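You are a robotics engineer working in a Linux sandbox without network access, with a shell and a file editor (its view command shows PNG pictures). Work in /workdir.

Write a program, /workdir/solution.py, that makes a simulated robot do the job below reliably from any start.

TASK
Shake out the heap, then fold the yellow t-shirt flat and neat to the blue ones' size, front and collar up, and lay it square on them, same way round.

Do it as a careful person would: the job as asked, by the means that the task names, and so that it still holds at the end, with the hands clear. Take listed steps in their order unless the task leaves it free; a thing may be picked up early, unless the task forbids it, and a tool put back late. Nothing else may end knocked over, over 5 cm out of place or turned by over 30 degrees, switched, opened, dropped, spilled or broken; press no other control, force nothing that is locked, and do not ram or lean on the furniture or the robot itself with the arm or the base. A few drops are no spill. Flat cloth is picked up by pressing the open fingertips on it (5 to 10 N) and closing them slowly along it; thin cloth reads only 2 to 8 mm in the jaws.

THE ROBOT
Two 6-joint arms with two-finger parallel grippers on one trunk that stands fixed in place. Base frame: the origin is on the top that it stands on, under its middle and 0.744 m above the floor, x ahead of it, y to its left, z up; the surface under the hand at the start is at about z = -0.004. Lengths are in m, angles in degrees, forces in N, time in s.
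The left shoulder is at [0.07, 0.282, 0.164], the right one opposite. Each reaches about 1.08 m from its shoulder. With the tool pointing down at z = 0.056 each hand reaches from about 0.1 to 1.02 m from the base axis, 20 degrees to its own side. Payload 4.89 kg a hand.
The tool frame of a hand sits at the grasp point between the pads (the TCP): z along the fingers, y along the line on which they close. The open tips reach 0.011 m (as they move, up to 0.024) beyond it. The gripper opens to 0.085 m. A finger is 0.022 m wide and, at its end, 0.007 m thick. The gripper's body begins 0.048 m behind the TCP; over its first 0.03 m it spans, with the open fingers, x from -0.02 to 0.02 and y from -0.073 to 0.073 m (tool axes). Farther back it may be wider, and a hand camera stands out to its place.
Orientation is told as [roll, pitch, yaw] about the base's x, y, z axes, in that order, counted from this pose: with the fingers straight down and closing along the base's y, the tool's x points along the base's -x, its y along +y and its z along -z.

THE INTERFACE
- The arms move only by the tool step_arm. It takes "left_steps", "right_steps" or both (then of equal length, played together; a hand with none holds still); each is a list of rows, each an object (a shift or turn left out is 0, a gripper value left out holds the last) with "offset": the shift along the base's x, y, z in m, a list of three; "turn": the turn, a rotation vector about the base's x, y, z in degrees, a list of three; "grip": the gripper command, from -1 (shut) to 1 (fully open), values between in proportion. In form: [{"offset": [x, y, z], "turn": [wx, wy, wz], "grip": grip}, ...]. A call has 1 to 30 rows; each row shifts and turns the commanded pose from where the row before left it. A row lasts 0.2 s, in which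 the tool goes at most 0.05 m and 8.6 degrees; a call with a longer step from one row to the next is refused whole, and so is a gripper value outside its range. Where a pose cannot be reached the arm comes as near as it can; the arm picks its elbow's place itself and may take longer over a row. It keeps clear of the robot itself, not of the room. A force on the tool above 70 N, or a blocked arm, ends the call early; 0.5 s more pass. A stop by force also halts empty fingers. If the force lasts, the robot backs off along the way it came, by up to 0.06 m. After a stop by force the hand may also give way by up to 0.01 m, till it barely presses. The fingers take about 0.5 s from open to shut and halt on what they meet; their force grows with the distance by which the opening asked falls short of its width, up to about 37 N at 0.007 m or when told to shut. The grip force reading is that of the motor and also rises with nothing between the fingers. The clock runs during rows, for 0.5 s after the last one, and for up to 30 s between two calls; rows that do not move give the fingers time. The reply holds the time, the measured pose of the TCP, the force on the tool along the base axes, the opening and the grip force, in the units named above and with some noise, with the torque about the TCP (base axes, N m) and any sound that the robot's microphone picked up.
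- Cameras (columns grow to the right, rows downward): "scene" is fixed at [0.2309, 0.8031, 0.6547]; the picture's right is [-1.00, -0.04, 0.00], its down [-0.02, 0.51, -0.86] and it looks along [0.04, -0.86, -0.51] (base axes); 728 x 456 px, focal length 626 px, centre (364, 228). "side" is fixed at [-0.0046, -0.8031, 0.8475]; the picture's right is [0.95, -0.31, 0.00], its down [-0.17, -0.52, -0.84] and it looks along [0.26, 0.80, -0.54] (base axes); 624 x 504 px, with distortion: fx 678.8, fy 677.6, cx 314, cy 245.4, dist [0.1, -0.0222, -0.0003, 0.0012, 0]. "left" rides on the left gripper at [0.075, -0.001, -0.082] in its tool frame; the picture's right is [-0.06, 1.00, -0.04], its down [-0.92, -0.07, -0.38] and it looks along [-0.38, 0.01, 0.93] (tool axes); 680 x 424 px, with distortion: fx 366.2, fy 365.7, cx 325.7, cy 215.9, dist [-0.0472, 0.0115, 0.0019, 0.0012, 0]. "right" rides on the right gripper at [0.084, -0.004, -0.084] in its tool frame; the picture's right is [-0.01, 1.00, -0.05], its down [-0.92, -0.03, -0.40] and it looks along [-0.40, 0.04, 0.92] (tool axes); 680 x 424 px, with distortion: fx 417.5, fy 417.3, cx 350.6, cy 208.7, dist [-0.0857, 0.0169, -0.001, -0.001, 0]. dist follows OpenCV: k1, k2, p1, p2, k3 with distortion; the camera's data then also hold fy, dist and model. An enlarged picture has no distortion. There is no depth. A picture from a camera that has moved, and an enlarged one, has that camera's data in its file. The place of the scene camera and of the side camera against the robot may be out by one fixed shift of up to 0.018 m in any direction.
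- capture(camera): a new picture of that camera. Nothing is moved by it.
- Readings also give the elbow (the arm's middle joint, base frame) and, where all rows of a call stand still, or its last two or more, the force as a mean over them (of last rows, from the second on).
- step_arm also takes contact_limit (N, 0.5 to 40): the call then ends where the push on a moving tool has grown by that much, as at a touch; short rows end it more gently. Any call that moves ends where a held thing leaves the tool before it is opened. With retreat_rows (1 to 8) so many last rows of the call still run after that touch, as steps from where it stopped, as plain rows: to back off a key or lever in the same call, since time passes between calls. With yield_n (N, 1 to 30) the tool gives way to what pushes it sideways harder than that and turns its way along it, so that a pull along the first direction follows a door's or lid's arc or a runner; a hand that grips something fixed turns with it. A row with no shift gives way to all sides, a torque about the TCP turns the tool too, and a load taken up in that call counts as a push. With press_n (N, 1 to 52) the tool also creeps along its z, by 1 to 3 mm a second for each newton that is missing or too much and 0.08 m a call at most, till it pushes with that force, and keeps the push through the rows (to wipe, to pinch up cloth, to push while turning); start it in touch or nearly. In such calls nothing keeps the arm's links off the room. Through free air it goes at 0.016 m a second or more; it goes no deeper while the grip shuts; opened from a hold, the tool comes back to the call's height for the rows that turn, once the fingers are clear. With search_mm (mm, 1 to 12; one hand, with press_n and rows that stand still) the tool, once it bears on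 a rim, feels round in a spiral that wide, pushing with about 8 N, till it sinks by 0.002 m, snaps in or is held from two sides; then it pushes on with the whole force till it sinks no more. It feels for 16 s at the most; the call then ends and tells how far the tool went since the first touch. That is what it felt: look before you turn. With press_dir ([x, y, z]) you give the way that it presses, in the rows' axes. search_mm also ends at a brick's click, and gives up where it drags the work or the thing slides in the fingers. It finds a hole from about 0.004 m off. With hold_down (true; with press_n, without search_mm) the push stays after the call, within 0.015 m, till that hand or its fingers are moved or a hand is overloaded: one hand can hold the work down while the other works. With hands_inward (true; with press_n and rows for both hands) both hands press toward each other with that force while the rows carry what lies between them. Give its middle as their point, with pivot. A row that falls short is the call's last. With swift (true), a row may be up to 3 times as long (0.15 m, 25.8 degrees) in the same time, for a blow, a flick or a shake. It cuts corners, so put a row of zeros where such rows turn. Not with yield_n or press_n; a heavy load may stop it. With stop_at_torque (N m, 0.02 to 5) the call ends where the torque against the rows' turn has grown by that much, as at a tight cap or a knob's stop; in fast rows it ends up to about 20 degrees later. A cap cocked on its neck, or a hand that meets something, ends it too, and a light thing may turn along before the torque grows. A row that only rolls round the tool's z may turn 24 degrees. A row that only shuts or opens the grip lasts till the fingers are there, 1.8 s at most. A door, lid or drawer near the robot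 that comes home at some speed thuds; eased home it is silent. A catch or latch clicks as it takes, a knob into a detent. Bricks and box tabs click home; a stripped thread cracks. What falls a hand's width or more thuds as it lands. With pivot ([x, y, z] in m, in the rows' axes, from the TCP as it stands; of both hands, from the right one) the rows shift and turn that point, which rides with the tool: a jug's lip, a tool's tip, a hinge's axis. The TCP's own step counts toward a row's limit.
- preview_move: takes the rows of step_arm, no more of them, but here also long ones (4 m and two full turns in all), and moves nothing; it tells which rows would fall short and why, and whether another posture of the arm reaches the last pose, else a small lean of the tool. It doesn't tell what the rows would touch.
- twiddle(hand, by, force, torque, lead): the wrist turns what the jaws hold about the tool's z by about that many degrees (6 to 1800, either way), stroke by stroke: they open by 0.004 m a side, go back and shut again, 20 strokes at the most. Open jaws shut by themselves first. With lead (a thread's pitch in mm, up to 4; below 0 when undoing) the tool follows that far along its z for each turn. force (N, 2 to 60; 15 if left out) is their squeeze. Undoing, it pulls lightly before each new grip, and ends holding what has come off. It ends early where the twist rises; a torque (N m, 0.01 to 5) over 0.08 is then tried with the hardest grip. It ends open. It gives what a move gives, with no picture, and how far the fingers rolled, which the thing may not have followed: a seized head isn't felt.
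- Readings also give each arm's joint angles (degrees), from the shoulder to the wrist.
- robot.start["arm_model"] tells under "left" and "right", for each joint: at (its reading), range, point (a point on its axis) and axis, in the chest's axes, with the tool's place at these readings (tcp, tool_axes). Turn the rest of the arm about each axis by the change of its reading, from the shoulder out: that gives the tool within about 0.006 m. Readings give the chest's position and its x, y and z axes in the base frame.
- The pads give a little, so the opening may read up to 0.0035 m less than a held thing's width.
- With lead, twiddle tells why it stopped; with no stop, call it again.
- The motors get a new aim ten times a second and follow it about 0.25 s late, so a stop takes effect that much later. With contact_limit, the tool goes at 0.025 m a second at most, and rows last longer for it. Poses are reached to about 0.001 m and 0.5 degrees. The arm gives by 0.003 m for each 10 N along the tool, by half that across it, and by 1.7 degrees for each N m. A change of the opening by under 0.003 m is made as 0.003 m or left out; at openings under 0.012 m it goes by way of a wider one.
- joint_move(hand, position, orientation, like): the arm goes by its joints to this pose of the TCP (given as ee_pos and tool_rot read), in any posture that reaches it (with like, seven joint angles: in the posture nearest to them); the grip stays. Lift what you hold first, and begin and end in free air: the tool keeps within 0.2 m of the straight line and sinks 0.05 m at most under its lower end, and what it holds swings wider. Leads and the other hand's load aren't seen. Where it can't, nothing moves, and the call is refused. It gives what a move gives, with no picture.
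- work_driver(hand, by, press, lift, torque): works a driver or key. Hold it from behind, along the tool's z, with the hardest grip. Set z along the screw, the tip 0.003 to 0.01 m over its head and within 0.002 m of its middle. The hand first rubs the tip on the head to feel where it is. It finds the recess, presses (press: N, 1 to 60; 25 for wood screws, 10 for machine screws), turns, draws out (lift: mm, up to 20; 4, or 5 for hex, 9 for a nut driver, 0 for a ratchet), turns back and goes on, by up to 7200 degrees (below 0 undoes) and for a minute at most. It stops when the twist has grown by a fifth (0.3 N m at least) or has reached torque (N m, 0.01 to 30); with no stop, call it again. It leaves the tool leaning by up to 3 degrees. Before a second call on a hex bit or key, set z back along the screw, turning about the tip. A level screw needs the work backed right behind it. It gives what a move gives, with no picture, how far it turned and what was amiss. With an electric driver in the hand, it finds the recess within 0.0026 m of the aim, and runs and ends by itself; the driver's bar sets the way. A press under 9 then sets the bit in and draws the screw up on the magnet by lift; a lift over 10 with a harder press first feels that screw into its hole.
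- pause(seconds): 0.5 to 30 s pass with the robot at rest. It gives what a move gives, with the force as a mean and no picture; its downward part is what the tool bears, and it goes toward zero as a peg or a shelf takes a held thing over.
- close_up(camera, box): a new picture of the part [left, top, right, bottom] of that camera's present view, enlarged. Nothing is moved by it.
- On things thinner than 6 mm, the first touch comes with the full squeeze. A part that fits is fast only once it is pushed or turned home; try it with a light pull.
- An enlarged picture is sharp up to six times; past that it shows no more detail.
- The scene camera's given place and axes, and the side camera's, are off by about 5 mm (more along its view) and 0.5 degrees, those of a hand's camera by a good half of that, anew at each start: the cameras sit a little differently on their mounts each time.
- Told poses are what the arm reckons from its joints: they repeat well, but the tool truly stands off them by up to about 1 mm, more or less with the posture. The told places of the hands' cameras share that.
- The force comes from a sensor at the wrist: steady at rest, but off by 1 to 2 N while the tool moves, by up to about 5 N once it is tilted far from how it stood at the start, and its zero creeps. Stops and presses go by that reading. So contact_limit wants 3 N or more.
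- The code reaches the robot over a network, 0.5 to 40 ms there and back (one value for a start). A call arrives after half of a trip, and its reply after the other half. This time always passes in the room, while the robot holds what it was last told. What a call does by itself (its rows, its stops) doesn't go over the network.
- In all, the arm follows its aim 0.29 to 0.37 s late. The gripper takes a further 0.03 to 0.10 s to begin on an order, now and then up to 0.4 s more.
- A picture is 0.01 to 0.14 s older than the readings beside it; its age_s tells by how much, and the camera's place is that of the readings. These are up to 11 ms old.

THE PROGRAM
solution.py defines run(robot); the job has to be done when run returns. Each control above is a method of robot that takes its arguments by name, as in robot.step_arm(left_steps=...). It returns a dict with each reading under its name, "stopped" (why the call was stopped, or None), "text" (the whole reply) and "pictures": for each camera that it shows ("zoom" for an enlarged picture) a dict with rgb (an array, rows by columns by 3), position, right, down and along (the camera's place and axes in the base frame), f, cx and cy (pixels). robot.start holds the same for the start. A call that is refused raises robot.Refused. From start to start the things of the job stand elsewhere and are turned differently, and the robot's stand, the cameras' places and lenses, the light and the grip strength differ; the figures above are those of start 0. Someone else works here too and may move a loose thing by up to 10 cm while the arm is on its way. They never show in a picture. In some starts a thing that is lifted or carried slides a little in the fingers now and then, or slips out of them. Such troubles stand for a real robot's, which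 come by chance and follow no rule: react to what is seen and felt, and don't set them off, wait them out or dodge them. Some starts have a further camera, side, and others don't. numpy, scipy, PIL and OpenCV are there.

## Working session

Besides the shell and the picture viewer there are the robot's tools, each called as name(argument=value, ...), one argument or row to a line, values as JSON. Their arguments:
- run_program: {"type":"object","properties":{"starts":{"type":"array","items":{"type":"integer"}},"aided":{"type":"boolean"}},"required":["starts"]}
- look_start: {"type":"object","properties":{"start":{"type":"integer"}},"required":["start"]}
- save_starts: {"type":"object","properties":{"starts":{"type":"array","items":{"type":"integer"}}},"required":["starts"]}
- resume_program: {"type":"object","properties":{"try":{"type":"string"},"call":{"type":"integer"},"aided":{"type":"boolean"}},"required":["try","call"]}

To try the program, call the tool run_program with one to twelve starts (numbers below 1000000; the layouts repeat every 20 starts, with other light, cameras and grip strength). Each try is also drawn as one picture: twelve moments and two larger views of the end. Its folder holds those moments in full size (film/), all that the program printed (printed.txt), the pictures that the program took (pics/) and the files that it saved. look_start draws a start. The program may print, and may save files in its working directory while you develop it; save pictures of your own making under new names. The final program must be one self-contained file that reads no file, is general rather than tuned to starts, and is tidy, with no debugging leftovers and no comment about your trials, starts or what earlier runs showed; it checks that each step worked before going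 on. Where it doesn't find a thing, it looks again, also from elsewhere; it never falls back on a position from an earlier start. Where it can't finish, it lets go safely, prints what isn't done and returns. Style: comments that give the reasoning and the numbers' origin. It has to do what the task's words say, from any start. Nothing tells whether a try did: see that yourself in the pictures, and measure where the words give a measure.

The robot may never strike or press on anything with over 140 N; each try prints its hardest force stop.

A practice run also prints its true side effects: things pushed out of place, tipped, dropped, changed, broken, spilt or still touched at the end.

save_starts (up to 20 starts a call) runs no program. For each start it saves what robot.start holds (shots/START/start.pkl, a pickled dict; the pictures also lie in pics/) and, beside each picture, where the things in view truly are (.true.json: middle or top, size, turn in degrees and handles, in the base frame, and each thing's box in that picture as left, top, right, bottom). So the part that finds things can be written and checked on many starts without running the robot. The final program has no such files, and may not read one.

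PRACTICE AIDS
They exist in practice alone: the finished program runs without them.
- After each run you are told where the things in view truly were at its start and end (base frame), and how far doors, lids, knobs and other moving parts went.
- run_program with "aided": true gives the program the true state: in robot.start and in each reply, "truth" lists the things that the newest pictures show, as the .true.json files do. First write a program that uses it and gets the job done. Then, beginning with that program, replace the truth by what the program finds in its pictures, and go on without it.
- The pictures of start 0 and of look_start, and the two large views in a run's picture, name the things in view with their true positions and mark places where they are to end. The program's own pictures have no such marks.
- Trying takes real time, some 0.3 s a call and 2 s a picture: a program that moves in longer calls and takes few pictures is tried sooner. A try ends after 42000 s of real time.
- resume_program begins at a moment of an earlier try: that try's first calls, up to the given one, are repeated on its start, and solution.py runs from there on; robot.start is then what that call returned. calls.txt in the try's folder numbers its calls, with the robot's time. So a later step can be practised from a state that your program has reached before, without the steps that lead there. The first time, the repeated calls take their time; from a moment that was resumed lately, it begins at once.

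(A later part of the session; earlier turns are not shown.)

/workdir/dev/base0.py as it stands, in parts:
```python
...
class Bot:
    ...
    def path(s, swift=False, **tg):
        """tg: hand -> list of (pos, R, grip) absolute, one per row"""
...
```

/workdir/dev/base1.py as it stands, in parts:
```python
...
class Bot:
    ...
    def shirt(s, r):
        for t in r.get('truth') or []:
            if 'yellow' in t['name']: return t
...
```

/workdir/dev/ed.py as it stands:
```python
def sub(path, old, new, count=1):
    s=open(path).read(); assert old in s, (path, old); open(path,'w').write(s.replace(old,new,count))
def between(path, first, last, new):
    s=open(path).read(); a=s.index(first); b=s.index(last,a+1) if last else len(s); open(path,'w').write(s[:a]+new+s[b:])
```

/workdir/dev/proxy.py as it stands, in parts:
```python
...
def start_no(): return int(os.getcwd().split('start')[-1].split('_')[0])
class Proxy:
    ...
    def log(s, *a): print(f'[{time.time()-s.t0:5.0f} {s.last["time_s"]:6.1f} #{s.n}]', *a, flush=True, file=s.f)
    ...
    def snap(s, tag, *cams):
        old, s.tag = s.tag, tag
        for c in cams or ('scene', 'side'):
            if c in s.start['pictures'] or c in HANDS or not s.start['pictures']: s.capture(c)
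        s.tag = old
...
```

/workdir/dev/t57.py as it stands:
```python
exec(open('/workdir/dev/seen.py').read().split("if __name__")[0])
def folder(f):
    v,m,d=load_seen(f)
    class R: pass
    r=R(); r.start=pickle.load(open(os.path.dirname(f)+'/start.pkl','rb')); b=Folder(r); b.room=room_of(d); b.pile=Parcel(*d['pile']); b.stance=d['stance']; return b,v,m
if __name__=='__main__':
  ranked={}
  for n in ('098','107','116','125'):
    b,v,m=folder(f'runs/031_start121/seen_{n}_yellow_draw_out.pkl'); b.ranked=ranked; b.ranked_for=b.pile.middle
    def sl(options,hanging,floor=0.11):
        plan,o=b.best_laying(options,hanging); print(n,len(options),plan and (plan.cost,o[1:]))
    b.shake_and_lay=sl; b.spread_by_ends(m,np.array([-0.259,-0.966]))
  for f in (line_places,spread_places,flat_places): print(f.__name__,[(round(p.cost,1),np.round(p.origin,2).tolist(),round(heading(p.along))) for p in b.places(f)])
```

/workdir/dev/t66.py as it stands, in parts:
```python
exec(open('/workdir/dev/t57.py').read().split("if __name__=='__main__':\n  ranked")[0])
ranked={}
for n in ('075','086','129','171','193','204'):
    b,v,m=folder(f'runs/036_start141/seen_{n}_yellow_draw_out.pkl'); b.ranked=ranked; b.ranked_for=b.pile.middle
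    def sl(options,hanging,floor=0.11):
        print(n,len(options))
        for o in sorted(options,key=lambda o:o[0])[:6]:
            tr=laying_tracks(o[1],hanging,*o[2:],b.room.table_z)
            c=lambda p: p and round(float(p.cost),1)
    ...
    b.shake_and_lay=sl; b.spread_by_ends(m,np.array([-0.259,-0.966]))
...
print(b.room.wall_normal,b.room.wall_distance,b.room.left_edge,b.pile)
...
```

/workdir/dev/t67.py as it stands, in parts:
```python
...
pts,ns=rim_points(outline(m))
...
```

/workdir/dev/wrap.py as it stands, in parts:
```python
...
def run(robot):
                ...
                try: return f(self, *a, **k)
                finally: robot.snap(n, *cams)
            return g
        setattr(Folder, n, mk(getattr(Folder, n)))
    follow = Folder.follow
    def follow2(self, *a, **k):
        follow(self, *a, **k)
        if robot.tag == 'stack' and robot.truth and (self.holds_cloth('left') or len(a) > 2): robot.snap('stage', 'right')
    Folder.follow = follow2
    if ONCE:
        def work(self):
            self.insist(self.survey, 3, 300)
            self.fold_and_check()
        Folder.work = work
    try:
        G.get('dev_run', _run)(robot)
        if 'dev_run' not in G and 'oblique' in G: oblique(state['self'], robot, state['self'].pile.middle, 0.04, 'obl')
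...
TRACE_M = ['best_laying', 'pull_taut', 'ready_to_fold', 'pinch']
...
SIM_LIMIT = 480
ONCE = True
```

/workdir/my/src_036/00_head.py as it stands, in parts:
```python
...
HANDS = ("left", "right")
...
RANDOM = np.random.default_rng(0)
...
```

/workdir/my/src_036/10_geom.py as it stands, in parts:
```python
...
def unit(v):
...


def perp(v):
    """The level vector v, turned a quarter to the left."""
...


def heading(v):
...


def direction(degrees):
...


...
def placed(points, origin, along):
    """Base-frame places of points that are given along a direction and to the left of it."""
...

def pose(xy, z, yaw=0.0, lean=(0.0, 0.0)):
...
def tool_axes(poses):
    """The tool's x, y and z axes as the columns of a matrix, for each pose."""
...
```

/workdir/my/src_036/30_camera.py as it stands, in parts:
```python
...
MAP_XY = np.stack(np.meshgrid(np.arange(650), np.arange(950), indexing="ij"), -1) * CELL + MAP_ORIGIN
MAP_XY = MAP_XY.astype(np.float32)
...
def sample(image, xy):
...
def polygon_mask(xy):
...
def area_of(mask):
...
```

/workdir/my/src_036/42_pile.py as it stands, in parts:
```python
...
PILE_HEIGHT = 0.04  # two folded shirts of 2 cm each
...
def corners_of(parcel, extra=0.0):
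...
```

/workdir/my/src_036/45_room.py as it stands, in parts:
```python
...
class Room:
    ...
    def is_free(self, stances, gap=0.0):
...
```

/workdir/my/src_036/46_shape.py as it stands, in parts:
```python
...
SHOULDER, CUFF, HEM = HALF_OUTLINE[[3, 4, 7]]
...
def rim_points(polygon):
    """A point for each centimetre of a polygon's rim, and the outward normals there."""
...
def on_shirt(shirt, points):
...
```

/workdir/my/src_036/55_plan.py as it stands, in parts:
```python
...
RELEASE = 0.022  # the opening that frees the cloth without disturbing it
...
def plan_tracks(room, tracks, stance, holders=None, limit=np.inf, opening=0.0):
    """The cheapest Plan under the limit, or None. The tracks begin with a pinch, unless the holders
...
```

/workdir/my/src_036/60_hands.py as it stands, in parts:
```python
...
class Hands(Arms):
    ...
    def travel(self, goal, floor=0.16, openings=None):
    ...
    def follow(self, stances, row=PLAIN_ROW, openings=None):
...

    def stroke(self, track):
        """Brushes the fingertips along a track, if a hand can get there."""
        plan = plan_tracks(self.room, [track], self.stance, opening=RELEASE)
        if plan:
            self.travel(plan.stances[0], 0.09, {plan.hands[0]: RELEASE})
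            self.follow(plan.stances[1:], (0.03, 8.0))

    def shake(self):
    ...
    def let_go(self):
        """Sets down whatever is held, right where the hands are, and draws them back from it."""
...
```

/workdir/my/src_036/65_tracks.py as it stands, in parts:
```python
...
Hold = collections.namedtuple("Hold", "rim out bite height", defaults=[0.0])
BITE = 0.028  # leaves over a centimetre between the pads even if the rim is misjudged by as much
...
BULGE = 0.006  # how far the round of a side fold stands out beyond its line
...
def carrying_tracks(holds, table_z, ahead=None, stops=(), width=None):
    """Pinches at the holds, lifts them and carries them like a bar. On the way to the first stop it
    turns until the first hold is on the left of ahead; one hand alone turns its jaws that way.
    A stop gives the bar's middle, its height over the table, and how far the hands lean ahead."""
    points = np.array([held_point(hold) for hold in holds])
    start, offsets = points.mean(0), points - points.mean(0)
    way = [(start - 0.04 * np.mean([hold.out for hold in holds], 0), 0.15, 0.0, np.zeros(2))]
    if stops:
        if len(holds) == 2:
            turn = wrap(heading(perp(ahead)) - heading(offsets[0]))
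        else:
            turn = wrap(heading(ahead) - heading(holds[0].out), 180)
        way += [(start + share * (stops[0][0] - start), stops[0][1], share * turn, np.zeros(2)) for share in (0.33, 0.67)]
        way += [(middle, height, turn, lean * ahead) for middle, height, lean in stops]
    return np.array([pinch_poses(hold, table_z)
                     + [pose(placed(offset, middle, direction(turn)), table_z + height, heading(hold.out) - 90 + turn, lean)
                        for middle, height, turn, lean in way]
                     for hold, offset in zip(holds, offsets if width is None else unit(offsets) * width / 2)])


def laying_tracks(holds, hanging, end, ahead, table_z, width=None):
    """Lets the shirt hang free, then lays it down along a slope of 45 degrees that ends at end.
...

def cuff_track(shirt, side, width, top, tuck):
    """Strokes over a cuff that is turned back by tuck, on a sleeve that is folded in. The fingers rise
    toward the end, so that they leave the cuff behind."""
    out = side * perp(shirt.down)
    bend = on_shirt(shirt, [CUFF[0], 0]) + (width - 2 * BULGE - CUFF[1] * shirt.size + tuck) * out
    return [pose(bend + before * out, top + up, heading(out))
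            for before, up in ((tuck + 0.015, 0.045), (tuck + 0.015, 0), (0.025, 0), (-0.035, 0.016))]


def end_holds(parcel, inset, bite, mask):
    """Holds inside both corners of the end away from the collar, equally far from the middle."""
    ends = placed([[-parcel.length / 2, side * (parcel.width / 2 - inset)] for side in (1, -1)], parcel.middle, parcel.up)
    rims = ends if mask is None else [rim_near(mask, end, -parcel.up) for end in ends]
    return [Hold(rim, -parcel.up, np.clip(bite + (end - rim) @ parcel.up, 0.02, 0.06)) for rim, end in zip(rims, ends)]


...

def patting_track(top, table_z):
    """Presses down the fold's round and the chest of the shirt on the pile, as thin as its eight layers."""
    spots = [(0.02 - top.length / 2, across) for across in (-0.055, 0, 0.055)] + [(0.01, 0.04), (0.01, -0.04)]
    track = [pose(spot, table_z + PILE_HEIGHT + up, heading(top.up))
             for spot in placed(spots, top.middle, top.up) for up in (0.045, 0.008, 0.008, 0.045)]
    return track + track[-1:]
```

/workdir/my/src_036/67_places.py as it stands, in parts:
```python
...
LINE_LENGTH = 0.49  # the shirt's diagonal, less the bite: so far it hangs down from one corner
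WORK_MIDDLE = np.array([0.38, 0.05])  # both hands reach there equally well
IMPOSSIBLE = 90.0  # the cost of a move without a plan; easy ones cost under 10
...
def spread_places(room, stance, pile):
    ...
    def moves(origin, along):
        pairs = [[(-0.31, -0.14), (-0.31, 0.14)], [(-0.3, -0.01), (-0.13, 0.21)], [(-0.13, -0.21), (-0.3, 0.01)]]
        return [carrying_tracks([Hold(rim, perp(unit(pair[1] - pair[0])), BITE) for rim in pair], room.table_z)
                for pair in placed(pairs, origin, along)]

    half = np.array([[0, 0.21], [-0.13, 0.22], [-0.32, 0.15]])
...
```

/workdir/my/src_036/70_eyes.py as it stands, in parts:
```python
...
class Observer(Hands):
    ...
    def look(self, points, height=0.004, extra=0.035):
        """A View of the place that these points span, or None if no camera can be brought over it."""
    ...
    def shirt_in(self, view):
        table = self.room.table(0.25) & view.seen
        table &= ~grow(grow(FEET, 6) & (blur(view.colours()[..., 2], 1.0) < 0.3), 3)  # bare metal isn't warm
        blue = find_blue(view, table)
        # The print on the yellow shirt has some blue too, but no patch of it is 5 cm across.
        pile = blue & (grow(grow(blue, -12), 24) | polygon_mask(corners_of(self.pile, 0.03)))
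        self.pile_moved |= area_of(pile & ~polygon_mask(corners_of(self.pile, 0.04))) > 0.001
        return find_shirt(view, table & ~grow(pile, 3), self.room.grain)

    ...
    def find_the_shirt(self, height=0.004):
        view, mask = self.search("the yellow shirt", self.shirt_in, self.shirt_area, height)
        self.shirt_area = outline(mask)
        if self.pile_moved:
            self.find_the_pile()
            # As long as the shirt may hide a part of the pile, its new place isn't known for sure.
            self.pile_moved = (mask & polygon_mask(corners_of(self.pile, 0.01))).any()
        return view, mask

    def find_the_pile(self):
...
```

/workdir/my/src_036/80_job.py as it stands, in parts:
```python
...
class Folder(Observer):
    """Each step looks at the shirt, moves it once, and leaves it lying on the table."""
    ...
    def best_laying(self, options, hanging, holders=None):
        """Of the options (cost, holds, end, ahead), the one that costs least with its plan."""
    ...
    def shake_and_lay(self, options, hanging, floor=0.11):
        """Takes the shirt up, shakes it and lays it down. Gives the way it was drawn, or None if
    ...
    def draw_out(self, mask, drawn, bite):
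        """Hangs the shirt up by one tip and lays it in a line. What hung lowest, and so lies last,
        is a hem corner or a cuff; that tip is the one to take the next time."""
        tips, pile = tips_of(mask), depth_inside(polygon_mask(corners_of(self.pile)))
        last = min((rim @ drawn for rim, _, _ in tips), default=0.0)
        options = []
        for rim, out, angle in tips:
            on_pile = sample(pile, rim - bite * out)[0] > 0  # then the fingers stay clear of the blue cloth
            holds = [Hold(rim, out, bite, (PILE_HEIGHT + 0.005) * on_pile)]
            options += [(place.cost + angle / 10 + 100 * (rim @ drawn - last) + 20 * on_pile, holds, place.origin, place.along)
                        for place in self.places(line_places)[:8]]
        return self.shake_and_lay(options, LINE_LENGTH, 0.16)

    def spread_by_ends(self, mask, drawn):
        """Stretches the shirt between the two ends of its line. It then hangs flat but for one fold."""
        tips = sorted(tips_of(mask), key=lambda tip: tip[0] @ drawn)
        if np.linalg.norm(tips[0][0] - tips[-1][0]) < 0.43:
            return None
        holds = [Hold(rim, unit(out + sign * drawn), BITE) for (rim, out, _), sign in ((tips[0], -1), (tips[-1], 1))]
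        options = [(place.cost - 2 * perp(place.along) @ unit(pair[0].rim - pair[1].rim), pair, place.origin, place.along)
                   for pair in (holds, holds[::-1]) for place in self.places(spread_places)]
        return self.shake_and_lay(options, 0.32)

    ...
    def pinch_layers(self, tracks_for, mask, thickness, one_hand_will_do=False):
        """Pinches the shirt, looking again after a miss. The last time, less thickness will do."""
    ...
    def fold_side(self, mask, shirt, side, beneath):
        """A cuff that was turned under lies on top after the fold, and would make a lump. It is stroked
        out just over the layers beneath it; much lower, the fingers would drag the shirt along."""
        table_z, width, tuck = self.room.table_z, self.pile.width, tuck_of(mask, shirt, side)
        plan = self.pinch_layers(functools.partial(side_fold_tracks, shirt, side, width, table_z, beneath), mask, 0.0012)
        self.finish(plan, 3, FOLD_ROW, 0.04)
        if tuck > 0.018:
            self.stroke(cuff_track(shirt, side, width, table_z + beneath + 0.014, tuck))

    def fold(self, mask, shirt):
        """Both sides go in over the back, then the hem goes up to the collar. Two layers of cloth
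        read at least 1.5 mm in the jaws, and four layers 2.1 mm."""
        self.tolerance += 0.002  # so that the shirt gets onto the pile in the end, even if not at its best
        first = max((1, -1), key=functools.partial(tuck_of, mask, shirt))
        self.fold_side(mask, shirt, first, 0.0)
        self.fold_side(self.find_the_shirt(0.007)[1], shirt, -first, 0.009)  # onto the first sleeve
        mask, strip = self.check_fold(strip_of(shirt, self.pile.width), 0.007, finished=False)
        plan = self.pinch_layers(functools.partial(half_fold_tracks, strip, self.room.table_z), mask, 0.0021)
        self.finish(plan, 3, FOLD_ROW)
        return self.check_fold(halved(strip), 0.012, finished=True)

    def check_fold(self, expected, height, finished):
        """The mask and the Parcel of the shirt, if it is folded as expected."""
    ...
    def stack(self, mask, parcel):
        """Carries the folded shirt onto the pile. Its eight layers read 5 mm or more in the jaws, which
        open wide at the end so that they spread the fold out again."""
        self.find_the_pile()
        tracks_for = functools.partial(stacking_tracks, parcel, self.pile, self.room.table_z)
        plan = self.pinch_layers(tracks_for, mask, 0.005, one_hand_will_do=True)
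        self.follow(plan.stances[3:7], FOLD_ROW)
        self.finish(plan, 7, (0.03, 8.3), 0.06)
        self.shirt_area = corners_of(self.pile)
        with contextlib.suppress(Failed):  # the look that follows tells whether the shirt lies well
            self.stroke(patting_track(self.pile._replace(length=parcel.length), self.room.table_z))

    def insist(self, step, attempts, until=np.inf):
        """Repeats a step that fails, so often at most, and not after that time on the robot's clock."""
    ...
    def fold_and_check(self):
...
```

View /workdir/my/m.png

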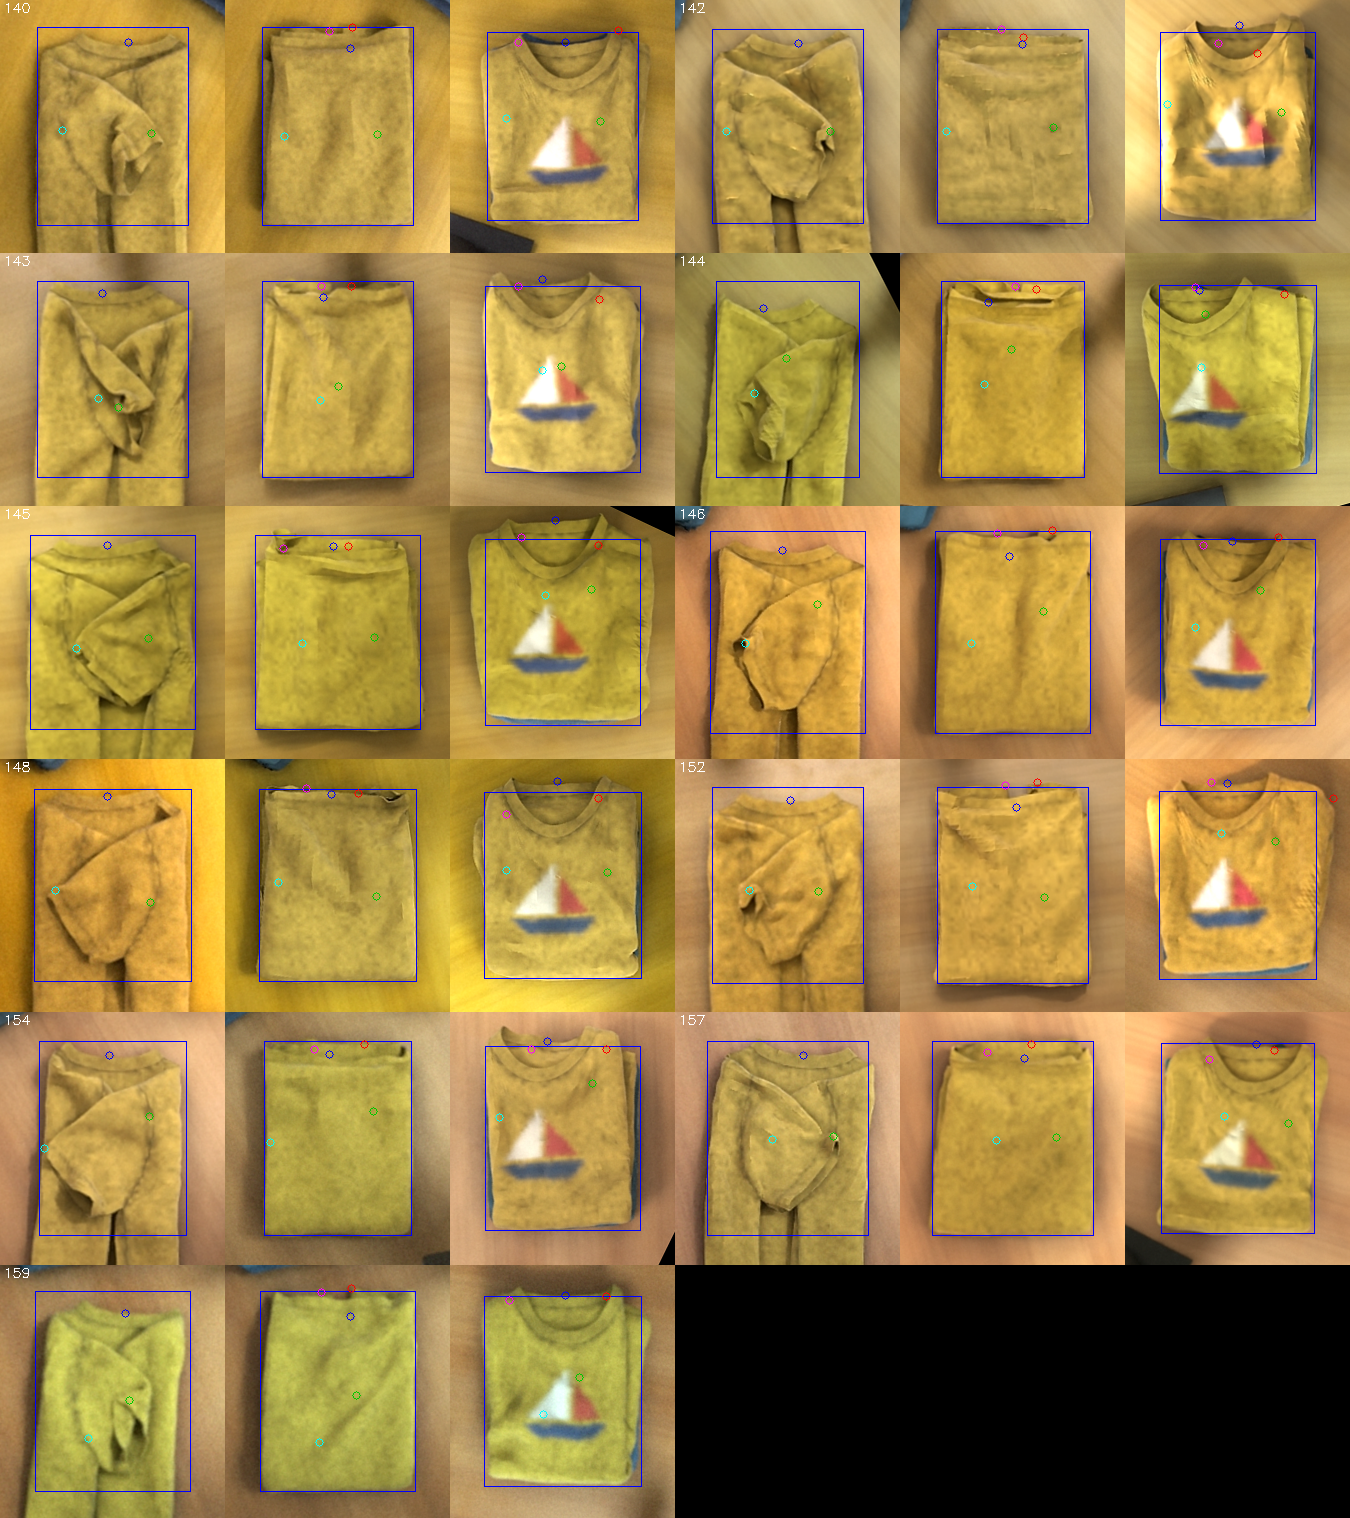

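```bash
cd /workdir && cat > /tmp/e.py <<'EOF'
import sys; sys.path.insert(0,'dev')
from ed import *
# --- pats
between('src/65_tracks.py','def patting_track',None,'''def patting_track(spots, origin, along, across, top):
    """Presses the cloth down to the height top, with a fingertip on either side of each spot."""
    track = [pose(spot, top + up, heading(across) - 90) for spot in placed(spots, origin, along) for up in (0.04, 0, 0, 0.04)]
    return track + track[-1:]
''')
sub('src/60_hands.py','''    def stroke(self, track):
        """Brushes the fingertips along a track, if a hand can get there."""
        plan = plan_tracks(self.room, [track], self.stance, opening=RELEASE)
        if plan:
            self.travel(plan.stances[0], 0.09, {plan.hands[0]: RELEASE})
            self.follow(plan.stances[1:], (0.03, 8.0))
''','''    def stroke(self, track, opening=RELEASE):
        """Smooths the cloth along a track, if a hand can get there. The next look tells how it lies."""
        plan = plan_tracks(self.room, [track], self.stance, opening=opening)
        try:
            if plan:
                self.travel(plan.stances[0], 0.09, {plan.hands[0]: opening})
                self.follow(plan.stances[1:], (0.03, 8.0))
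        except Failed:
            self.let_go()

    def pat(self, spots, across, height):
        """Presses the cloth down to this height, with a fingertip on either side of each spot."""
        self.stroke([pose(spot, self.room.table_z + height + up, heading(across) - 90)
                     for spot in spots for up in (0.04, 0, 0, 0.04)], 2 * RELEASE)
''')
between('src/65_tracks.py','\n\ndef patting_track',None,'')
between('src/65_tracks.py','def cuff_track','def end_holds','''def cuff_track(bend, out, top, tuck):
    """Strokes over a cuff that is turned back by tuck, on a sleeve that is folded in. The fingers rise
    toward the end, so that they leave the cuff behind."""
    return [pose(bend + before * out, top + up, heading(out))
            for before, up in ((tuck + 0.015, 0.045), (tuck + 0.015, 0), (0.025, 0), (-0.035, 0.016))]


''')
sub('src/80_job.py','''        if tuck > 0.018:
            self.stroke(cuff_track(shirt, side, width, table_z + beneath + 0.014, tuck))
''','''        self.smooth_sleeve(shirt, side, beneath, tuck)

    def smooth_sleeve(self, shirt, side, beneath, tuck, stroke=True):
        out = side * perp(shirt.down)
        bend = on_shirt(shirt, [CUFF[0], 0]) + (self.pile.width - 2 * BULGE - CUFF[1] * shirt.size + tuck) * out
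        if tuck > 0.018 and stroke:
            self.stroke(cuff_track(bend, out, self.room.table_z + beneath + 0.014, tuck))
            bend = bend - 0.4 * tuck * out
        self.pat(bend + np.array([[-0.02, 0.015], [0.015, 0.015], [0.025, 0.045]]) @ [shirt.down, out], shirt.down, 0.002 + beneath / 3)

    def crease_sides(self, strip):
        for side in (1, -1):
            spots = [[share * strip.length, side * (strip.width / 2 - 0.012)] for share in (-0.4, -0.16, 0.1, 0.34)]
            self.pat(placed(spots[::side], strip.middle, strip.up), strip.up, 0.001)

    def pat_fold(self, parcel):
        spots = [[0.016 - parcel.length / 2, across] for across in (-0.048, 0.048)]
        self.pat(placed(spots, self.pile.middle, self.pile.up), perp(self.pile.up), PILE_HEIGHT + 0.006)

    def pat_chest(self):
        self.pat(placed([[-0.04, 0], [0.02, 0]], self.pile.middle, self.pile.up), perp(self.pile.up), PILE_HEIGHT + 0.01)
''')
sub('src/80_job.py','''        plan = self.pinch_layers(functools.partial(half_fold_tracks''','''        self.crease_sides(strip)
        mask, strip = self.check_fold(strip, 0.005, finished=False)
        plan = self.pinch_layers(functools.partial(half_fold_tracks''')
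sub('src/80_job.py','''        with contextlib.suppress(Failed):  # the look that follows tells whether the shirt lies well
            self.stroke(patting_track(self.pile._replace(length=parcel.length), self.room.table_z))
''','''        self.pat_fold(parcel)
        self.pat_chest()
''')
# --- the pile flag
sub('src/70_eyes.py','''        self.pile_moved |= area_of(pile & ~polygon_mask(corners_of(self.pile, 0.04))) > 0.001
''','''        self.pile_moved |= area_of(pile & (self.room.space > 0.04)) > 0.001
''')
sub('src/70_eyes.py','''            self.find_the_pile()
            # As long as''','''            with contextlib.suppress(Failed):
                self.find_the_pile()
            # As long as''')
# --- the first part of the way is lower; spread places must be reachable
sub('src/65_tracks.py','''        way += [(start + share * (stops[0][0] - start), stops[0][1], share * turn, np.zeros(2)) for share in (0.33, 0.67)]
''','''        way += [(start + share * (stops[0][0] - start), min(stops[0][1], ceiling), share * turn, np.zeros(2))
                for share, ceiling in ((0.33, 0.3), (0.67, 0.45))]  # near its base, an arm can't raise its hand far
''')
sub('src/67_places.py','''        return [carrying_tracks([Hold(rim, perp(unit(pair[1] - pair[0])), BITE) for rim in pair], room.table_z)
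                for pair in placed(pairs, origin, along)]
''','''        corners = [Hold(origin + 0.25 * out, out, BITE) for out in (perp(along), -perp(along))]
        return [laying_tracks(corners, SPREAD_LENGTH, origin, along, room.table_z),
                *(carrying_tracks([Hold(rim, perp(unit(pair[1] - pair[0])), BITE) for rim in pair], room.table_z)
                  for pair in placed(pairs, origin, along))]
''')
sub('src/67_places.py','''WORK_MIDDLE =''','''SPREAD_LENGTH = 0.32  # and so far from two corners that lie far apart
WORK_MIDDLE =''')
sub('src/80_job.py','self.shake_and_lay(options, 0.32)','self.shake_and_lay(options, SPREAD_LENGTH)')
EOF
python3 /tmp/e.py && python3 dev/t67.py | head -26; python3 dev/t66.py | grep -v ^flat | cut -c1-900
```

```text
[-0.083  0.172] -158 103
     [(17.9, 'l'), None, None, None, None, None, None]
     [(17.9, 'l'), None, None, None, None, None, None]
[-0.05   0.088] -143 116
     [None, None, None, None, None, None, None]
     [None, None, None, None, None, None, None]
[0.082 0.061] -85 135
     [(9.2, 'l'), None, None, None, None, None, None]
     [(9.2, 'l'), (8.6, 'l'), (8.4, 'l'), (8.4, 'l'), (8.6, 'l'), (10.3, 'l'), (10.6, 'l')]
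[0.142 0.086] -32 119
     [(1.4, 'l'), None, None, None, None, None, None]
     [(1.4, 'l'), (0.7, 'l'), (0.6, 'l'), (0.6, 'l'), (4.1, 'l'), (5.8, 'l'), (6.2, 'l')]
[0.13 0.18] 45 143
     [(1.6, 'l'), None, None, None, None, None, None]
     [(1.6, 'l'), (1.3, 'l'), (1.0, 'l'), (1.0, 'l'), (1.2, 'l'), (2.8, 'l'), (3.2, 'l')]
[0.113 0.225] 18 104
     [(10.3, 'l'), None, None, None, None, None, None]
     [(10.3, 'l'), (9.9, 'l'), (9.2, 'l'), (9.2, 'l'), (9.3, 'l'), (11.0, 'l'), (11.3, 'l')]
[0.004 0.247] 92 144
     [None, None, None, None, None, None, None]
     [None, None, None, None, None, None, None]
[-0.042  0.236] 114 134
     [None, None, None, None, None, None, None]
     [None, None, None, None, None, None, None]
[-0.082  0.172] -147 0
     [(8.9, 'l'), None, None, None, None, None, None]
075 86
   112.4 [0.141 0.288] 164 turn 14 [0.0, 0.8, None, None, None, None, None]
   112.4 [0.142 0.278] 166 turn 16 [0.0, 0.8, None, None, None, None, None]
   113.8 [0.135 0.305] 164 turn 14 [0.0, 0.8, None, None, None, None, None]
   113.8 [0.13  0.304] 161 turn 11 [0.0, 0.4, None, None, None, None, None]
   114.2 [0.137 0.271] 171 turn 21 [0.0, 0.4, 7.3, None, None, None, None]
   114.4 [0.146 0.296] 167 turn 17 [0.0, 0.8, None, None, None, None, None]
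086 86
   112.3 [0.141 0.288] 164 turn 3 [0.4, 0.4, 1.2, None, None, None, None]
   112.3 [0.142 0.278] 166 turn 5 [0.4, 0.4, 1.2, None, None, None, None]
   113.7 [0.135 0.305] 164 turn 3 [0.4, 0.4, 1.2, None, None, None, None]
   113.8 [0.13  0.304] 161 turn 0 [0.4, 0.4, 1.2, None, None, None, None]
   114.1 [0.137 0.271] 171 turn 10 [0.4, 0.4, 1.2, None, None, None, None]
   114.3 [0.146 0.296] 167 turn 6 [0.4, 0.4, 1.9, None, None, None, None]
129 86
   112.3 [0.141 0.288] 164 turn 9 [0.0, 0.0, 2.9, None, None, None, None]
   112.4 [0.142 0.278] 166 turn 11 [0.0, 0.0, 2.9, None, None, None, None]
   113.7 [0.135 0.305] 164 turn 9 [0.0, 0.0, 2.9, None, None, None, None]
   113.8 [0.13  0.304] 161 turn 6 [0.0, 0.0, 1.8, None, None, None, None]
   114.1 [0.137 0.271] 171 turn 16 [0.0, 0.0, 1.4, None, None, None, None]
   114.3 [0.146 0.296] 167 turn 12 [0.0, 0.0, 5.1, None, None, None, None]
171 86
   112.3 [0.141 0.288] 164 turn 11 [0.0, 0.0, 2.9, None, None, None, None]
   112.4 [0.142 0.278] 166 turn 13 [0.0, 0.0, 1.8, None, None, None, None]
   113.8 [0.135 0.305] 164 turn 11 [0.0, 0.0, 1.8, None, None, None, None]
   113.8 [0.13  0.304] 161 turn 8 [0.0, 0.0, 1.8, None, None, None, None]
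   114.1 [0.137 0.271] 171 turn 18 [0.0, 0.0, 0.8, None, None, None, None]
   114.4 [0.146 0.296] 167 turn 14 [0.0, 0.0, 4.0, None, None, None, None]
193 86
   112.4 [0.141 0.288] 164 turn 15 [0.0, 0.4, 11.3, None, None, None, None]
   112.4 [0.142 0.278] 166 turn 17 [0.0, 0.4, 9.1, None, None, None, None]
   113.8 [0.135 0.305] 164 turn 15 [0.0, 0.4, 11.3, None, None, None, None]
   113.8 [0.13  0.304] 161 turn 12 [0.0, 0.0, 7.3, None, None, None, None]
   114.2 [0.137 0.271] 171 turn 22 [0.0, 0.0, 4.0, None, None, None, None]
   114.4 [0.14 0.29] 162 turn 13 [0.0, 0.4, 11.3, None, None, None, None]
204 86
   112.3 [0.141 0.288] 164 turn 0 [0.4, 0.4, 1.2, None, None, None, None]
   112.3 [0.142 0.278] 166 turn 2 [0.4, 0.4, 1.2, None, None, None, None]
   113.7 [0.135 0.305] 164 turn 0 [0.4, 0.4, 1.2, None, None, None, None]
   113.8 [0.13  0.304] 161 turn -3 [0.4, 0.4, 0.8, None, None, None, None]
   114.1 [0.137 0.271] 171 turn 7 [0.4, 0.4, 0.8, None, None, None, None]
   114.3 [0.146 0.296] 167 turn 3 [0.4, 0.4, 1.2, None, None, None, None]
line_places [(0.6, [0.18, -0.0], -120), (0.7, [0.42, 0.46], 60), (1.2, [0.14, -0.04], -120), (1.3, [0.2, -0.03], -105), (1.5, [0.38, 0.38], 60), (1.7, [0.54, -0.0], -60), (2.1, [0.32, 0.49], 75), (2.6, [0.48, 0.05], -75), (3.2, [0.48, 0.01], -75), (3.5, [0.16, -0.11], -105), (4.1, [0.28, 0.41], 75), (4.2, [0.3, 0.42], 120), (4.4, [0.36, 0.49], 105), (4.8, [0.4, 0.49], 105), (6.6, [0.47, 0.34], 45), (9.8, [0.5, 0.04], -60), (10.0, [0.42, 0.54], 90), (10.1, [0.26, 0.46], 120), (11.5, [0.42, 0.04], -90), (11.9, [0.13, -0.0], -135), (13.6, [0.59, -0.04], -45), (14.1, [0.55, -0.04], -45), (29.1, [0.43, 0.42], 45), (33.9, [0.46, 0.54], 90), (37.8, [0.09, -0.04], -135), (39.9, [0.5, 0.11], -15), (45.1, [0.14, -0.24], -90), (45.9, [0.55, 0.01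], -30)]
spread_places [(114.3, [0.14, 0.29], 164), (114.3, [0.14, 0.28], 166), (115.7, [0.14, 0.3], 164), (115.8, [0.13, 0.3], 161), (116.0, [0.14, 0.27], 171), (116.3, [0.15, 0.3], 167), (116.3, [0.14, 0.29], 162), (117.8, [0.13, 0.28], 165), (119.2, [0.13, 0.3], 159), (119.4, [0.14, 0.3], 159), (119.5, [0.16, 0.29], 165), (119.8, [0.15, 0.26], 167), (120.4, [0.14, 0.25], 174), (122.1, [0.19, 0.36], 121), (122.4, [0.17, 0.34], 121), (122.4, [0.56, 0.29], 15), (122.6, [0.13, 0.31], 167), (124.9, [0.16, 0.31], 165), (125.6, [0.19, 0.34], 118), (126.0, [0.12, 0.26], 169), (126.5, [0.19, 0.34], 120), (128.5, [0.16, 0.27], 162), (129.9, [0.14, 0.24], 168), (130.4, [0.12, 0.31], 169), (133.0, [0.16, 0.35], 154), (133.2, [0.17, 0.37], 118), (134.0, [0.22, 0.35], 116), (134.7, [0.22, 0.35], 115), (134.7, [0.16, 0.34], 151), (137.0, [0.16, 0.31], 171)]
[0.972 0.233] 0.615 0.4943886447356698 Parcel(middle=array([ 0.363, -0.076]), up=array([ 0.829, -0.559]), length=np.float64(0.20583399160900137), width=np.float64(0.1711251938126058))
```

```bash
cd /workdir && cat > dev/t69.py <<'EOF'
exec(open('/workdir/dev/t57.py').read().split("if __name__=='__main__':\n  ranked")[0])
b,v,m=folder(f'runs/036_start141/seen_075_yellow_draw_out.pkl'); room=b.room
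half = np.array([[0, 0.21], [-0.13, 0.22], [-0.32, 0.15]]); fp=np.vstack([half, half[::-1] * [1, -1]])
rim = rim_points(fp)[0][::2]; middle = rim.mean(0); rings = np.vstack([rim - middle, 0.8 * (rim - middle)])
centres = MAP_XY[::15, ::15][room.space[::15, ::15] > 0.06].astype(float); out=[]
c=lambda p: p and round(float(p.cost),1)
for turn in range(0,360,10):
    gaps = sample(room.space, centres[..., None, :] + placed(rings, 0, direction(turn))).min(-1); along=direction(turn)
    for i in np.argsort(-gaps)[:14]:
        o=placed(-middle,centres[i],along)
        p=plan_tracks(room,laying_tracks([Hold(o + 0.245 * u, u, BITE) for u in (perp(along), -perp(along))],0.32,o,along,room.table_z),b.stance)
        if p:
            pairs = [[(-0.31, -0.14), (-0.31, 0.14)], [(-0.3, -0.01), (-0.13, 0.21)], [(-0.13, -0.21), (-0.3, 0.01)]]
            print(turn,o,'best gap',round(gaps.max(),3),'gap',round(gaps[i],3),c(p),[c(plan_tracks(room,carrying_tracks([Hold(r, perp(unit(pair[1] - pair[0])), BITE) for r in pair], room.table_z),b.stance)) for pair in placed(pairs,o,along)]); break
    else: print(turn,'none',round(gaps.max(),3))
EOF
python3 dev/t69.py
```

```text
0 [0.476 0.278] best gap -0.004 gap -0.008 62.3 [None, None, None]
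10 [0.504 0.303] best gap 0.006 gap 0.003 36.9 [None, None, 2.6]
20 [0.498 0.298] best gap -0.003 gap -0.012 31.2 [None, 5.1, 0.6]
30 [0.427 0.291] best gap -0.006 gap -0.022 12.0 [None, None, 1.2]
40 none -0.014
50 none -0.02
60 none -0.026
70 [0.112 0.236] best gap -0.027 gap -0.047 39.5 [None, None, None]
80 [0.117 0.243] best gap -0.025 gap -0.029 37.5 [None, None, None]
90 none -0.017
100 none -0.011
110 none -0.006
120 none 0.002
130 none -0.005
140 none -0.006
150 none -0.003
160 none -0.001
170 none 0.004
180 none 0.014
190 none 0.005
200 none -0.013
210 none -0.019
220 none -0.023
230 none -0.022
240 none -0.011
250 none -0.006
260 none 0.002
270 none -0.002
280 none -0.009
290 none -0.004
300 none -0.004
310 [0.332 0.047] best gap -0.006 gap -0.006 7.4 [None, 61.5, None]
320 [0.35  0.065] best gap -0.009 gap -0.009 6.6 [None, None, None]
330 [0.215 0.025] best gap -0.011 gap -0.026 46.9 [None, None, None]
340 [ 0.256 -0.012] best gap -0.015 gap -0.015 11.4 [None, None, None]
350 [0.263 0.043] best gap -0.003 gap -0.021 7.9 [None, None, None]
```

```bash
cd /workdir && cat > /tmp/e.py <<'EOF'
import sys; sys.path.insert(0,'dev')
from ed import *
between('src/67_places.py','        corners = [Hold(origin + 0.25','\n    half =','''        corners = [Hold(origin + 0.245 * out, out, BITE) for out in (perp(along), -perp(along))]
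        # The lay itself counts twice, since only one of the three pinches is going to be needed.
        return 2 * [laying_tracks(corners, SPREAD_LENGTH, origin, along, room.table_z)] + [
            carrying_tracks([Hold(rim, perp(unit(pair[1] - pair[0])), BITE) for rim in pair], room.table_z)
            for pair in placed(pairs, origin, along)]
''')
sub('src/80_job.py','''            options += [(place.cost + angle / 10 + 100 * (rim @ drawn - last) + 20 * on_pile, holds, place.origin, place.along)
                        for place in self.places(line_places)[:8]]
''','''            cost = angle / 10 + 100 * (rim @ drawn - last) + 20 * on_pile
            options += [(cost + place.cost, holds, place.origin, place.along) for place in places]
''')
sub('src/80_job.py','''        options = []
        for rim, out, angle in tips:''','''        # A little chance keeps the shirt from landing again and again where the next step fails.
        places = [place._replace(cost=place.cost + RANDOM.uniform(0, 3)) for place in self.places(line_places)[:8]]
        options = []
        for rim, out, angle in tips:''')
sub('src/80_job.py','[:80]:','[:120]:')
EOF
python3 /tmp/e.py; cat > dev/t66.py <<'EOF'
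exec(open('/workdir/dev/t57.py').read().split("if __name__=='__main__':\n  ranked")[0])
ranked={}
for n in ('075','086','129','171','193','204'):
    b,v,m=folder(f'runs/036_start141/seen_{n}_yellow_draw_out.pkl'); b.ranked=ranked; b.ranked_for=b.pile.middle
    def sl(options,hanging,floor=0.11):
        plan,o=b.best_laying(options,hanging); print(n,len(options),plan and (plan.cost,o[1:]))
    b.shake_and_lay=sl; b.spread_by_ends(m,np.array([-0.259,-0.966]))
print([(round(float(p.cost),1),np.round(p.origin,2).tolist(),round(heading(p.along))) for p in b.places(spread_places)][:30])
for r in sorted(glob.glob('runs/036*')):
    b,v,m=folder(sorted(glob.glob(r+'/seen*free_the*'))[0]); t=time.time(); P=b.places(spread_places)
    print(r[-3:],len(P),round(time.time()-t),[(round(float(p.cost),1),np.round(p.origin,2).tolist(),round(heading(p.along))) for p in P[:3]])
EOF
python3 dev/t66.py
```

```text
075 90 (np.float64(11.486979050982724), (array([0.427, 0.281]), array([0.866, 0.5  ])))
086 90 (np.float64(12.004429092874776), (array([0.427, 0.281]), array([0.866, 0.5  ])))
129 90 (np.float64(9.887764495597274), (array([0.427, 0.281]), array([0.866, 0.5  ])))
171 90 (np.float64(16.281021588289384), (array([0.427, 0.281]), array([0.866, 0.5  ])))
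193 90 (np.float64(11.871178973437319), (array([0.427, 0.281]), array([0.866, 0.5  ])))
204 90 (np.float64(39.13795142550133), (array([0.521, 0.286]), array([0.966, 0.259])))
[(204.6, [0.15, 0.29], 166), (205.5, [0.14, 0.29], 164), (205.8, [0.14, 0.28], 166), (206.0, [0.14, 0.27], 171), (206.5, [0.15, 0.3], 167), (206.8, [0.13, 0.3], 161), (208.7, [0.14, 0.29], 162), (209.1, [0.14, 0.31], 166), (210.0, [0.16, 0.29], 165), (210.7, [0.13, 0.28], 165), (211.4, [0.14, 0.25], 174), (211.5, [0.14, 0.3], 159), (211.5, [0.13, 0.31], 167), (212.3, [0.56, 0.29], 15), (212.5, [0.15, 0.26], 167), (216.3, [0.17, 0.29], 157), (216.8, [0.18, 0.3], 154), (216.9, [0.17, 0.28], 167), (216.9, [0.17, 0.3], 153), (217.3, [0.23, 0.38], 120), (217.8, [0.17, 0.32], 153), (217.8, [0.16, 0.31], 165), (218.1, [0.17, 0.27], 165), (218.5, [0.17, 0.31], 152), (218.7, [0.12, 0.31], 169), (219.0, [0.16, 0.27], 162), (219.3, [0.12, 0.26], 169), (219.6, [0.18, 0.31], 154), (219.7, [0.19, 0.34], 120), (219.7, [0.52, 0.29], 15)]
140 26 3 [(4.4, [0.53, 0.05], 0), (5.3, [0.47, 0.12], 30), (5.8, [0.52, 0.01], -15)]
141 33 8 [(181.3, [0.48, 0.29], 19), (183.2, [0.48, 0.3], 20), (187.0, [0.5, 0.26], 15)]
142 33 4 [(4.8, [0.52, 0.09], 15), (4.8, [0.53, 0.05], 0), (5.8, [0.51, 0.12], 30)]
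143 46 7 [(9.0, [0.48, 0.09], 15), (9.5, [0.48, 0.04], 2), (10.9, [0.49, 0.05], 0)]
144 46 8 [(16.0, [0.48, 0.12], 13), (16.1, [0.48, 0.11], 9), (16.2, [0.5, 0.11], 13)]
145 53 8 [(6.7, [0.29, 0.28], 150), (6.7, [0.28, 0.27], 149), (7.0, [0.27, 0.28], 148)]
146 61 8 [(8.0, [0.43, -0.05], -57), (8.4, [0.52, 0.17], 15), (8.7, [0.54, 0.15], 14)]
148 32 11 [(89.7, [0.17, -0.02], -150), (113.3, [0.39, 0.11], 53), (115.0, [0.06, 0.02], 166)]
152 51 8 [(8.8, [0.5, 0.15], 17), (9.1, [0.41, -0.08], -56), (9.4, [0.48, 0.17], 15)]
154 68 9 [(16.9, [0.5, 0.17], 14), (17.8, [0.49, 0.18], 13), (18.7, [0.49, 0.19], 14)]
157 31 4 [(4.3, [0.53, 0.05], 0), (4.6, [0.52, 0.09], 15), (4.8, [0.52, 0.01], -15)]
159 62 8 [(14.3, [0.51, 0.15], 8), (14.4, [0.5, 0.15], 10), (14.6, [0.5, 0.18], 12)]
```

```bash
cd /workdir && python3 - <<'EOF'
import sys; sys.path.insert(0,'dev')
from ed import *
sub('src/67_places.py','''        # The lay itself counts twice, since only one of the three pinches is going to be needed.
        return 2 *''','''        # The lay itself counts threefold, since only one of the three pinches is going to be needed.
        return 3 *''')
EOF
cat > dev/x2.py <<'EOF'

# experiment: stroke or no stroke, stereo views round the pats, and always a second pass
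def stereo(b, points, z, tag):
    v = b.look(points, z, 0.05)
    if not v: return
    s = b.stance.copy(); i = HANDS.index(v.hand); y = tool_axes(s[i])[:, 1]; b.robot.snap(tag, v.hand)
    for k in (0.09, -0.09, 0.06, -0.06):
        t = s.copy(); t[i, :3] += k * y
        if b.room.is_free([s, t]): b.follow([t]); b.robot.snap(tag, v.hand); return
def _patch():
    smooth, crease, pfold, pchest = Folder.smooth_sleeve, Folder.crease_sides, Folder.pat_fold, Folder.pat_chest
    Folder.passes = 0
    def smooth_sleeve(self, shirt, side, beneath, tuck):
        stroke = bool((start_no() // 20 + self.passes) % 2); self.robot.log('SLEEVE', side, round(tuck, 3), 'stroke', stroke)
        old, self.robot.tag = self.robot.tag, 'sleeve'; self.look(on_shirt(shirt, [[0, -0.1], [0, 0.1], [0.2, 0.1], [0.2, -0.1]])); self.robot.tag = old
        smooth(self, shirt, side, beneath, tuck, stroke)
    def pat_fold(self, parcel):
        stereo(self, corners_of(self.pile), 0.06, 'sterA'); pfold(self, parcel); stereo(self, corners_of(self.pile), 0.06, 'sterB')
    def pat_chest(self):
        pchest(self); stereo(self, corners_of(self.pile), 0.06, 'sterC')
    def work(self):
        self.insist(self.survey, 3, 300)
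        for self.passes in range(2):
            try: self.fold_and_check()
            except Failed as e: self.robot.log('PASS FAILED', e)
            else: self.robot.log('PASS OK')
            if self.reading['time_s'] > 520: break
    Folder.smooth_sleeve, Folder.pat_fold, Folder.pat_chest, Folder.work = smooth_sleeve, pat_fold, pat_chest, work
_patch(); ONCE = False; SIM_LIMIT = 850; TRACE_M += ['pat', 'let_go']
EOF
sed -i 's/^    Folder.follow = follow2/    if STAGES: Folder.follow = follow2/' dev/wrap.py; echo 'STAGES = False' >> dev/wrap.py
sh dev/build.sh dev/res.py dev/x2.py; cat dev/fake.py | head -70; timeout 500 python3 dev/fake.py 2 70 | tail -5; grep -v '^\[.*\]   [0-9]*r' /tmp/fake_start1/log.txt | tail -30 | cut -c1-200
```

```text
# kinematic stand-in for the robot, to catch programming errors: shows a fixed table picture
exec(open('/workdir/dev/lib.py').read())
class Fake:
    Refused=RuntimeError
    def __init__(s,k):
        s.start=pickle.load(open(f'/workdir/shots/{k}/start.pkl','rb')); s.r={a:b for a,b in s.start.items() if a!='pictures'}; s.r['text']=''
        s.cams={h:HandCamera(s.start['pictures'][h],poses_of(s.r)[h]) for h in HANDS}
        vs=[load_view(f)[0] for p in ('005_left','008_left','003_right','009_right') for f in glob.glob(f'/workdir/runs/006_start{k}/cap_{p}*.pkl')]
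        num=sum(v.rgb*(blur(grow(v.seen,-12),6)[...,None]*v.seen[...,None]*3**i+1e-6) for i,v in enumerate(vs)); den=sum(blur(grow(v.seen,-12),6)[...,None]*v.seen[...,None]*3**i+1e-6 for i,v in enumerate(vs)); s.map=(num/den).astype(np.uint8)
    def step_arm(s,left_steps=None,right_steps=None,swift=False,contact_limit=None):
        s.r['stopped']=None
        for h,rows in (('left',left_steps),('right',right_steps)):
            for row in rows or []:
                assert np.linalg.norm(row['offset'])<=0.05*(3 if swift else 1) and np.linalg.norm(row['turn'])<=8.6*(3 if swift else 1),row
                s.r[h+'_ee_pos']=(np.array(s.r[h+'_ee_pos'])+row['offset']).round(4).tolist()
                s.r[h+'_tool_rot']=(Rotation.from_rotvec(row['turn'],degrees=True)*Rotation.from_euler('xyz',s.r[h+'_tool_rot'],degrees=True)).as_euler('xyz',degrees=True).tolist()
                if 'grip' in row: s.r[h+'_opening']=max(0.002,(row['grip']+1)/2*0.085)
                if contact_limit and s.r[h+'_ee_pos'][2]<0.02: s.r['stopped']='touch'; break
        s.r['time_s']+=0.2*len(left_steps or right_steps)+0.5; return dict(s.r)
    def capture(s,camera):
        if camera not in HANDS: return dict(pictures={camera:s.start['pictures'][camera]})
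        p=s.cams[camera].at(poses_of(s.r)[camera]); p['dist']=[0]*5; H,W=p['rgb'].shape[:2]; u,v=np.meshgrid(np.arange(W),np.arange(H))
        d=((u-p['cx'])/p['f'])[...,None]*p['right']+((v-p['cy'])/p.get('fy',p['f']))[...,None]*p['down']+p['along']
        xy=p['position'][:2]-d[...,:2]/d[...,2:]*p['position'][2]; p['rgb']=np.clip(cv2.remap(s.map,to_cells(xy).astype(np.float32),None,cv2.INTER_LINEAR)+np.random.normal(size=(H,W,3))*1.5,0,255).astype(np.uint8)
        p['position']=p['position']-tool_axes(poses_of(s.r)[camera])@[0.004,-0.006,0]
        return dict(pictures={camera:p})
os.makedirs('/tmp/fake_start1',exist_ok=True); os.chdir('/tmp/fake_start1'); os.system('rm -f *')
G={}; exec(open('/workdir/solution.py').read(),G); G['SIM_LIMIT']=float(sys.argv[2]); G['run'](Fake(int(sys.argv[1])))
[    4   17.8 #20] == shift_between [-0.012, 0.008] cpu 0.0
[    4   17.8 #20] == calibrate None cpu 0.2
[    4   17.8 #20] >> calibrate right [0.253, -0.067]
[    4   19.9 #22]   cap right calibrate
[    5   22.6 #24]   cap right calibrate
[    5   22.6 #24] == shift_between [-0.012, 0.008] cpu 0.0
[    5   22.6 #24] == calibrate None cpu 0.2
[    5   22.6 #24] >> free_the_hands
[    5   22.6 #24] == let_go None cpu 0.0
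[    5   22.6 #24] == free_the_hands [0.0, 0.0] cpu 0.0
[    5   23.7 #26]   cap right free_the_hands
[    5   23.7 #26] >> draw_out [0.0, 0.0] 0.04
[    6   23.7 #26] == best_laying [[0.335, ['left'], '<(11, 2, 6)>'], [[[[0.342, -0.02], [0.978, 0.209], 0.04, 0.0]], [0.257, -0.162], [-0.5, -0.866]]] cpu 0.1
[    6   31.4 #31] == pinch True cpu 0.0
[    6   40.2 #35] == draw_out [-0.5, -0.866] cpu 1.0
[    6   42.1 #37]   cap left draw_out
[    7   42.1 #37] >> draw_out [-0.5, -0.866] 0.028
[    7   42.1 #37] == best_laying [[0.335, ['left'], '<(11, 2, 6)>'], [[[[0.344, -0.022], [0.985, 0.174], 0.028, 0.0]], [0.257, -0.162], [-0.5, -0.866]]] cpu 0.0
[    7   47.8 #42] == pinch True cpu 0.0
[    7   56.6 #46] == draw_out [-0.5, -0.866] cpu 0.1
[    7   58.5 #48]   cap left draw_out
[    7   58.5 #48] >> spread_by_ends [-0.5, -0.866]
[    7   58.5 #48] == spread_by_ends None cpu 0.0
[    7   58.5 #48] >> draw_out [-0.5, -0.866] 0.028
[    7   58.5 #48] == best_laying [[0.335, ['left'], '<(11, 2, 6)>'], [[[[0.343, -0.021], [0.977, 0.215], 0.028, 0.0]], [0.503, 0.262], [0.5, 0.866]]] cpu 0.0
[    7   64.2 #53] == pinch True cpu 0.0
[    7   72.6 #57] == draw_out [0.5, 0.866] cpu 0.1
[    7   74.5 #59]   cap left draw_out
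[    7   74.5 #59] TIME LIMIT
[    7   74.5 #59] END
```

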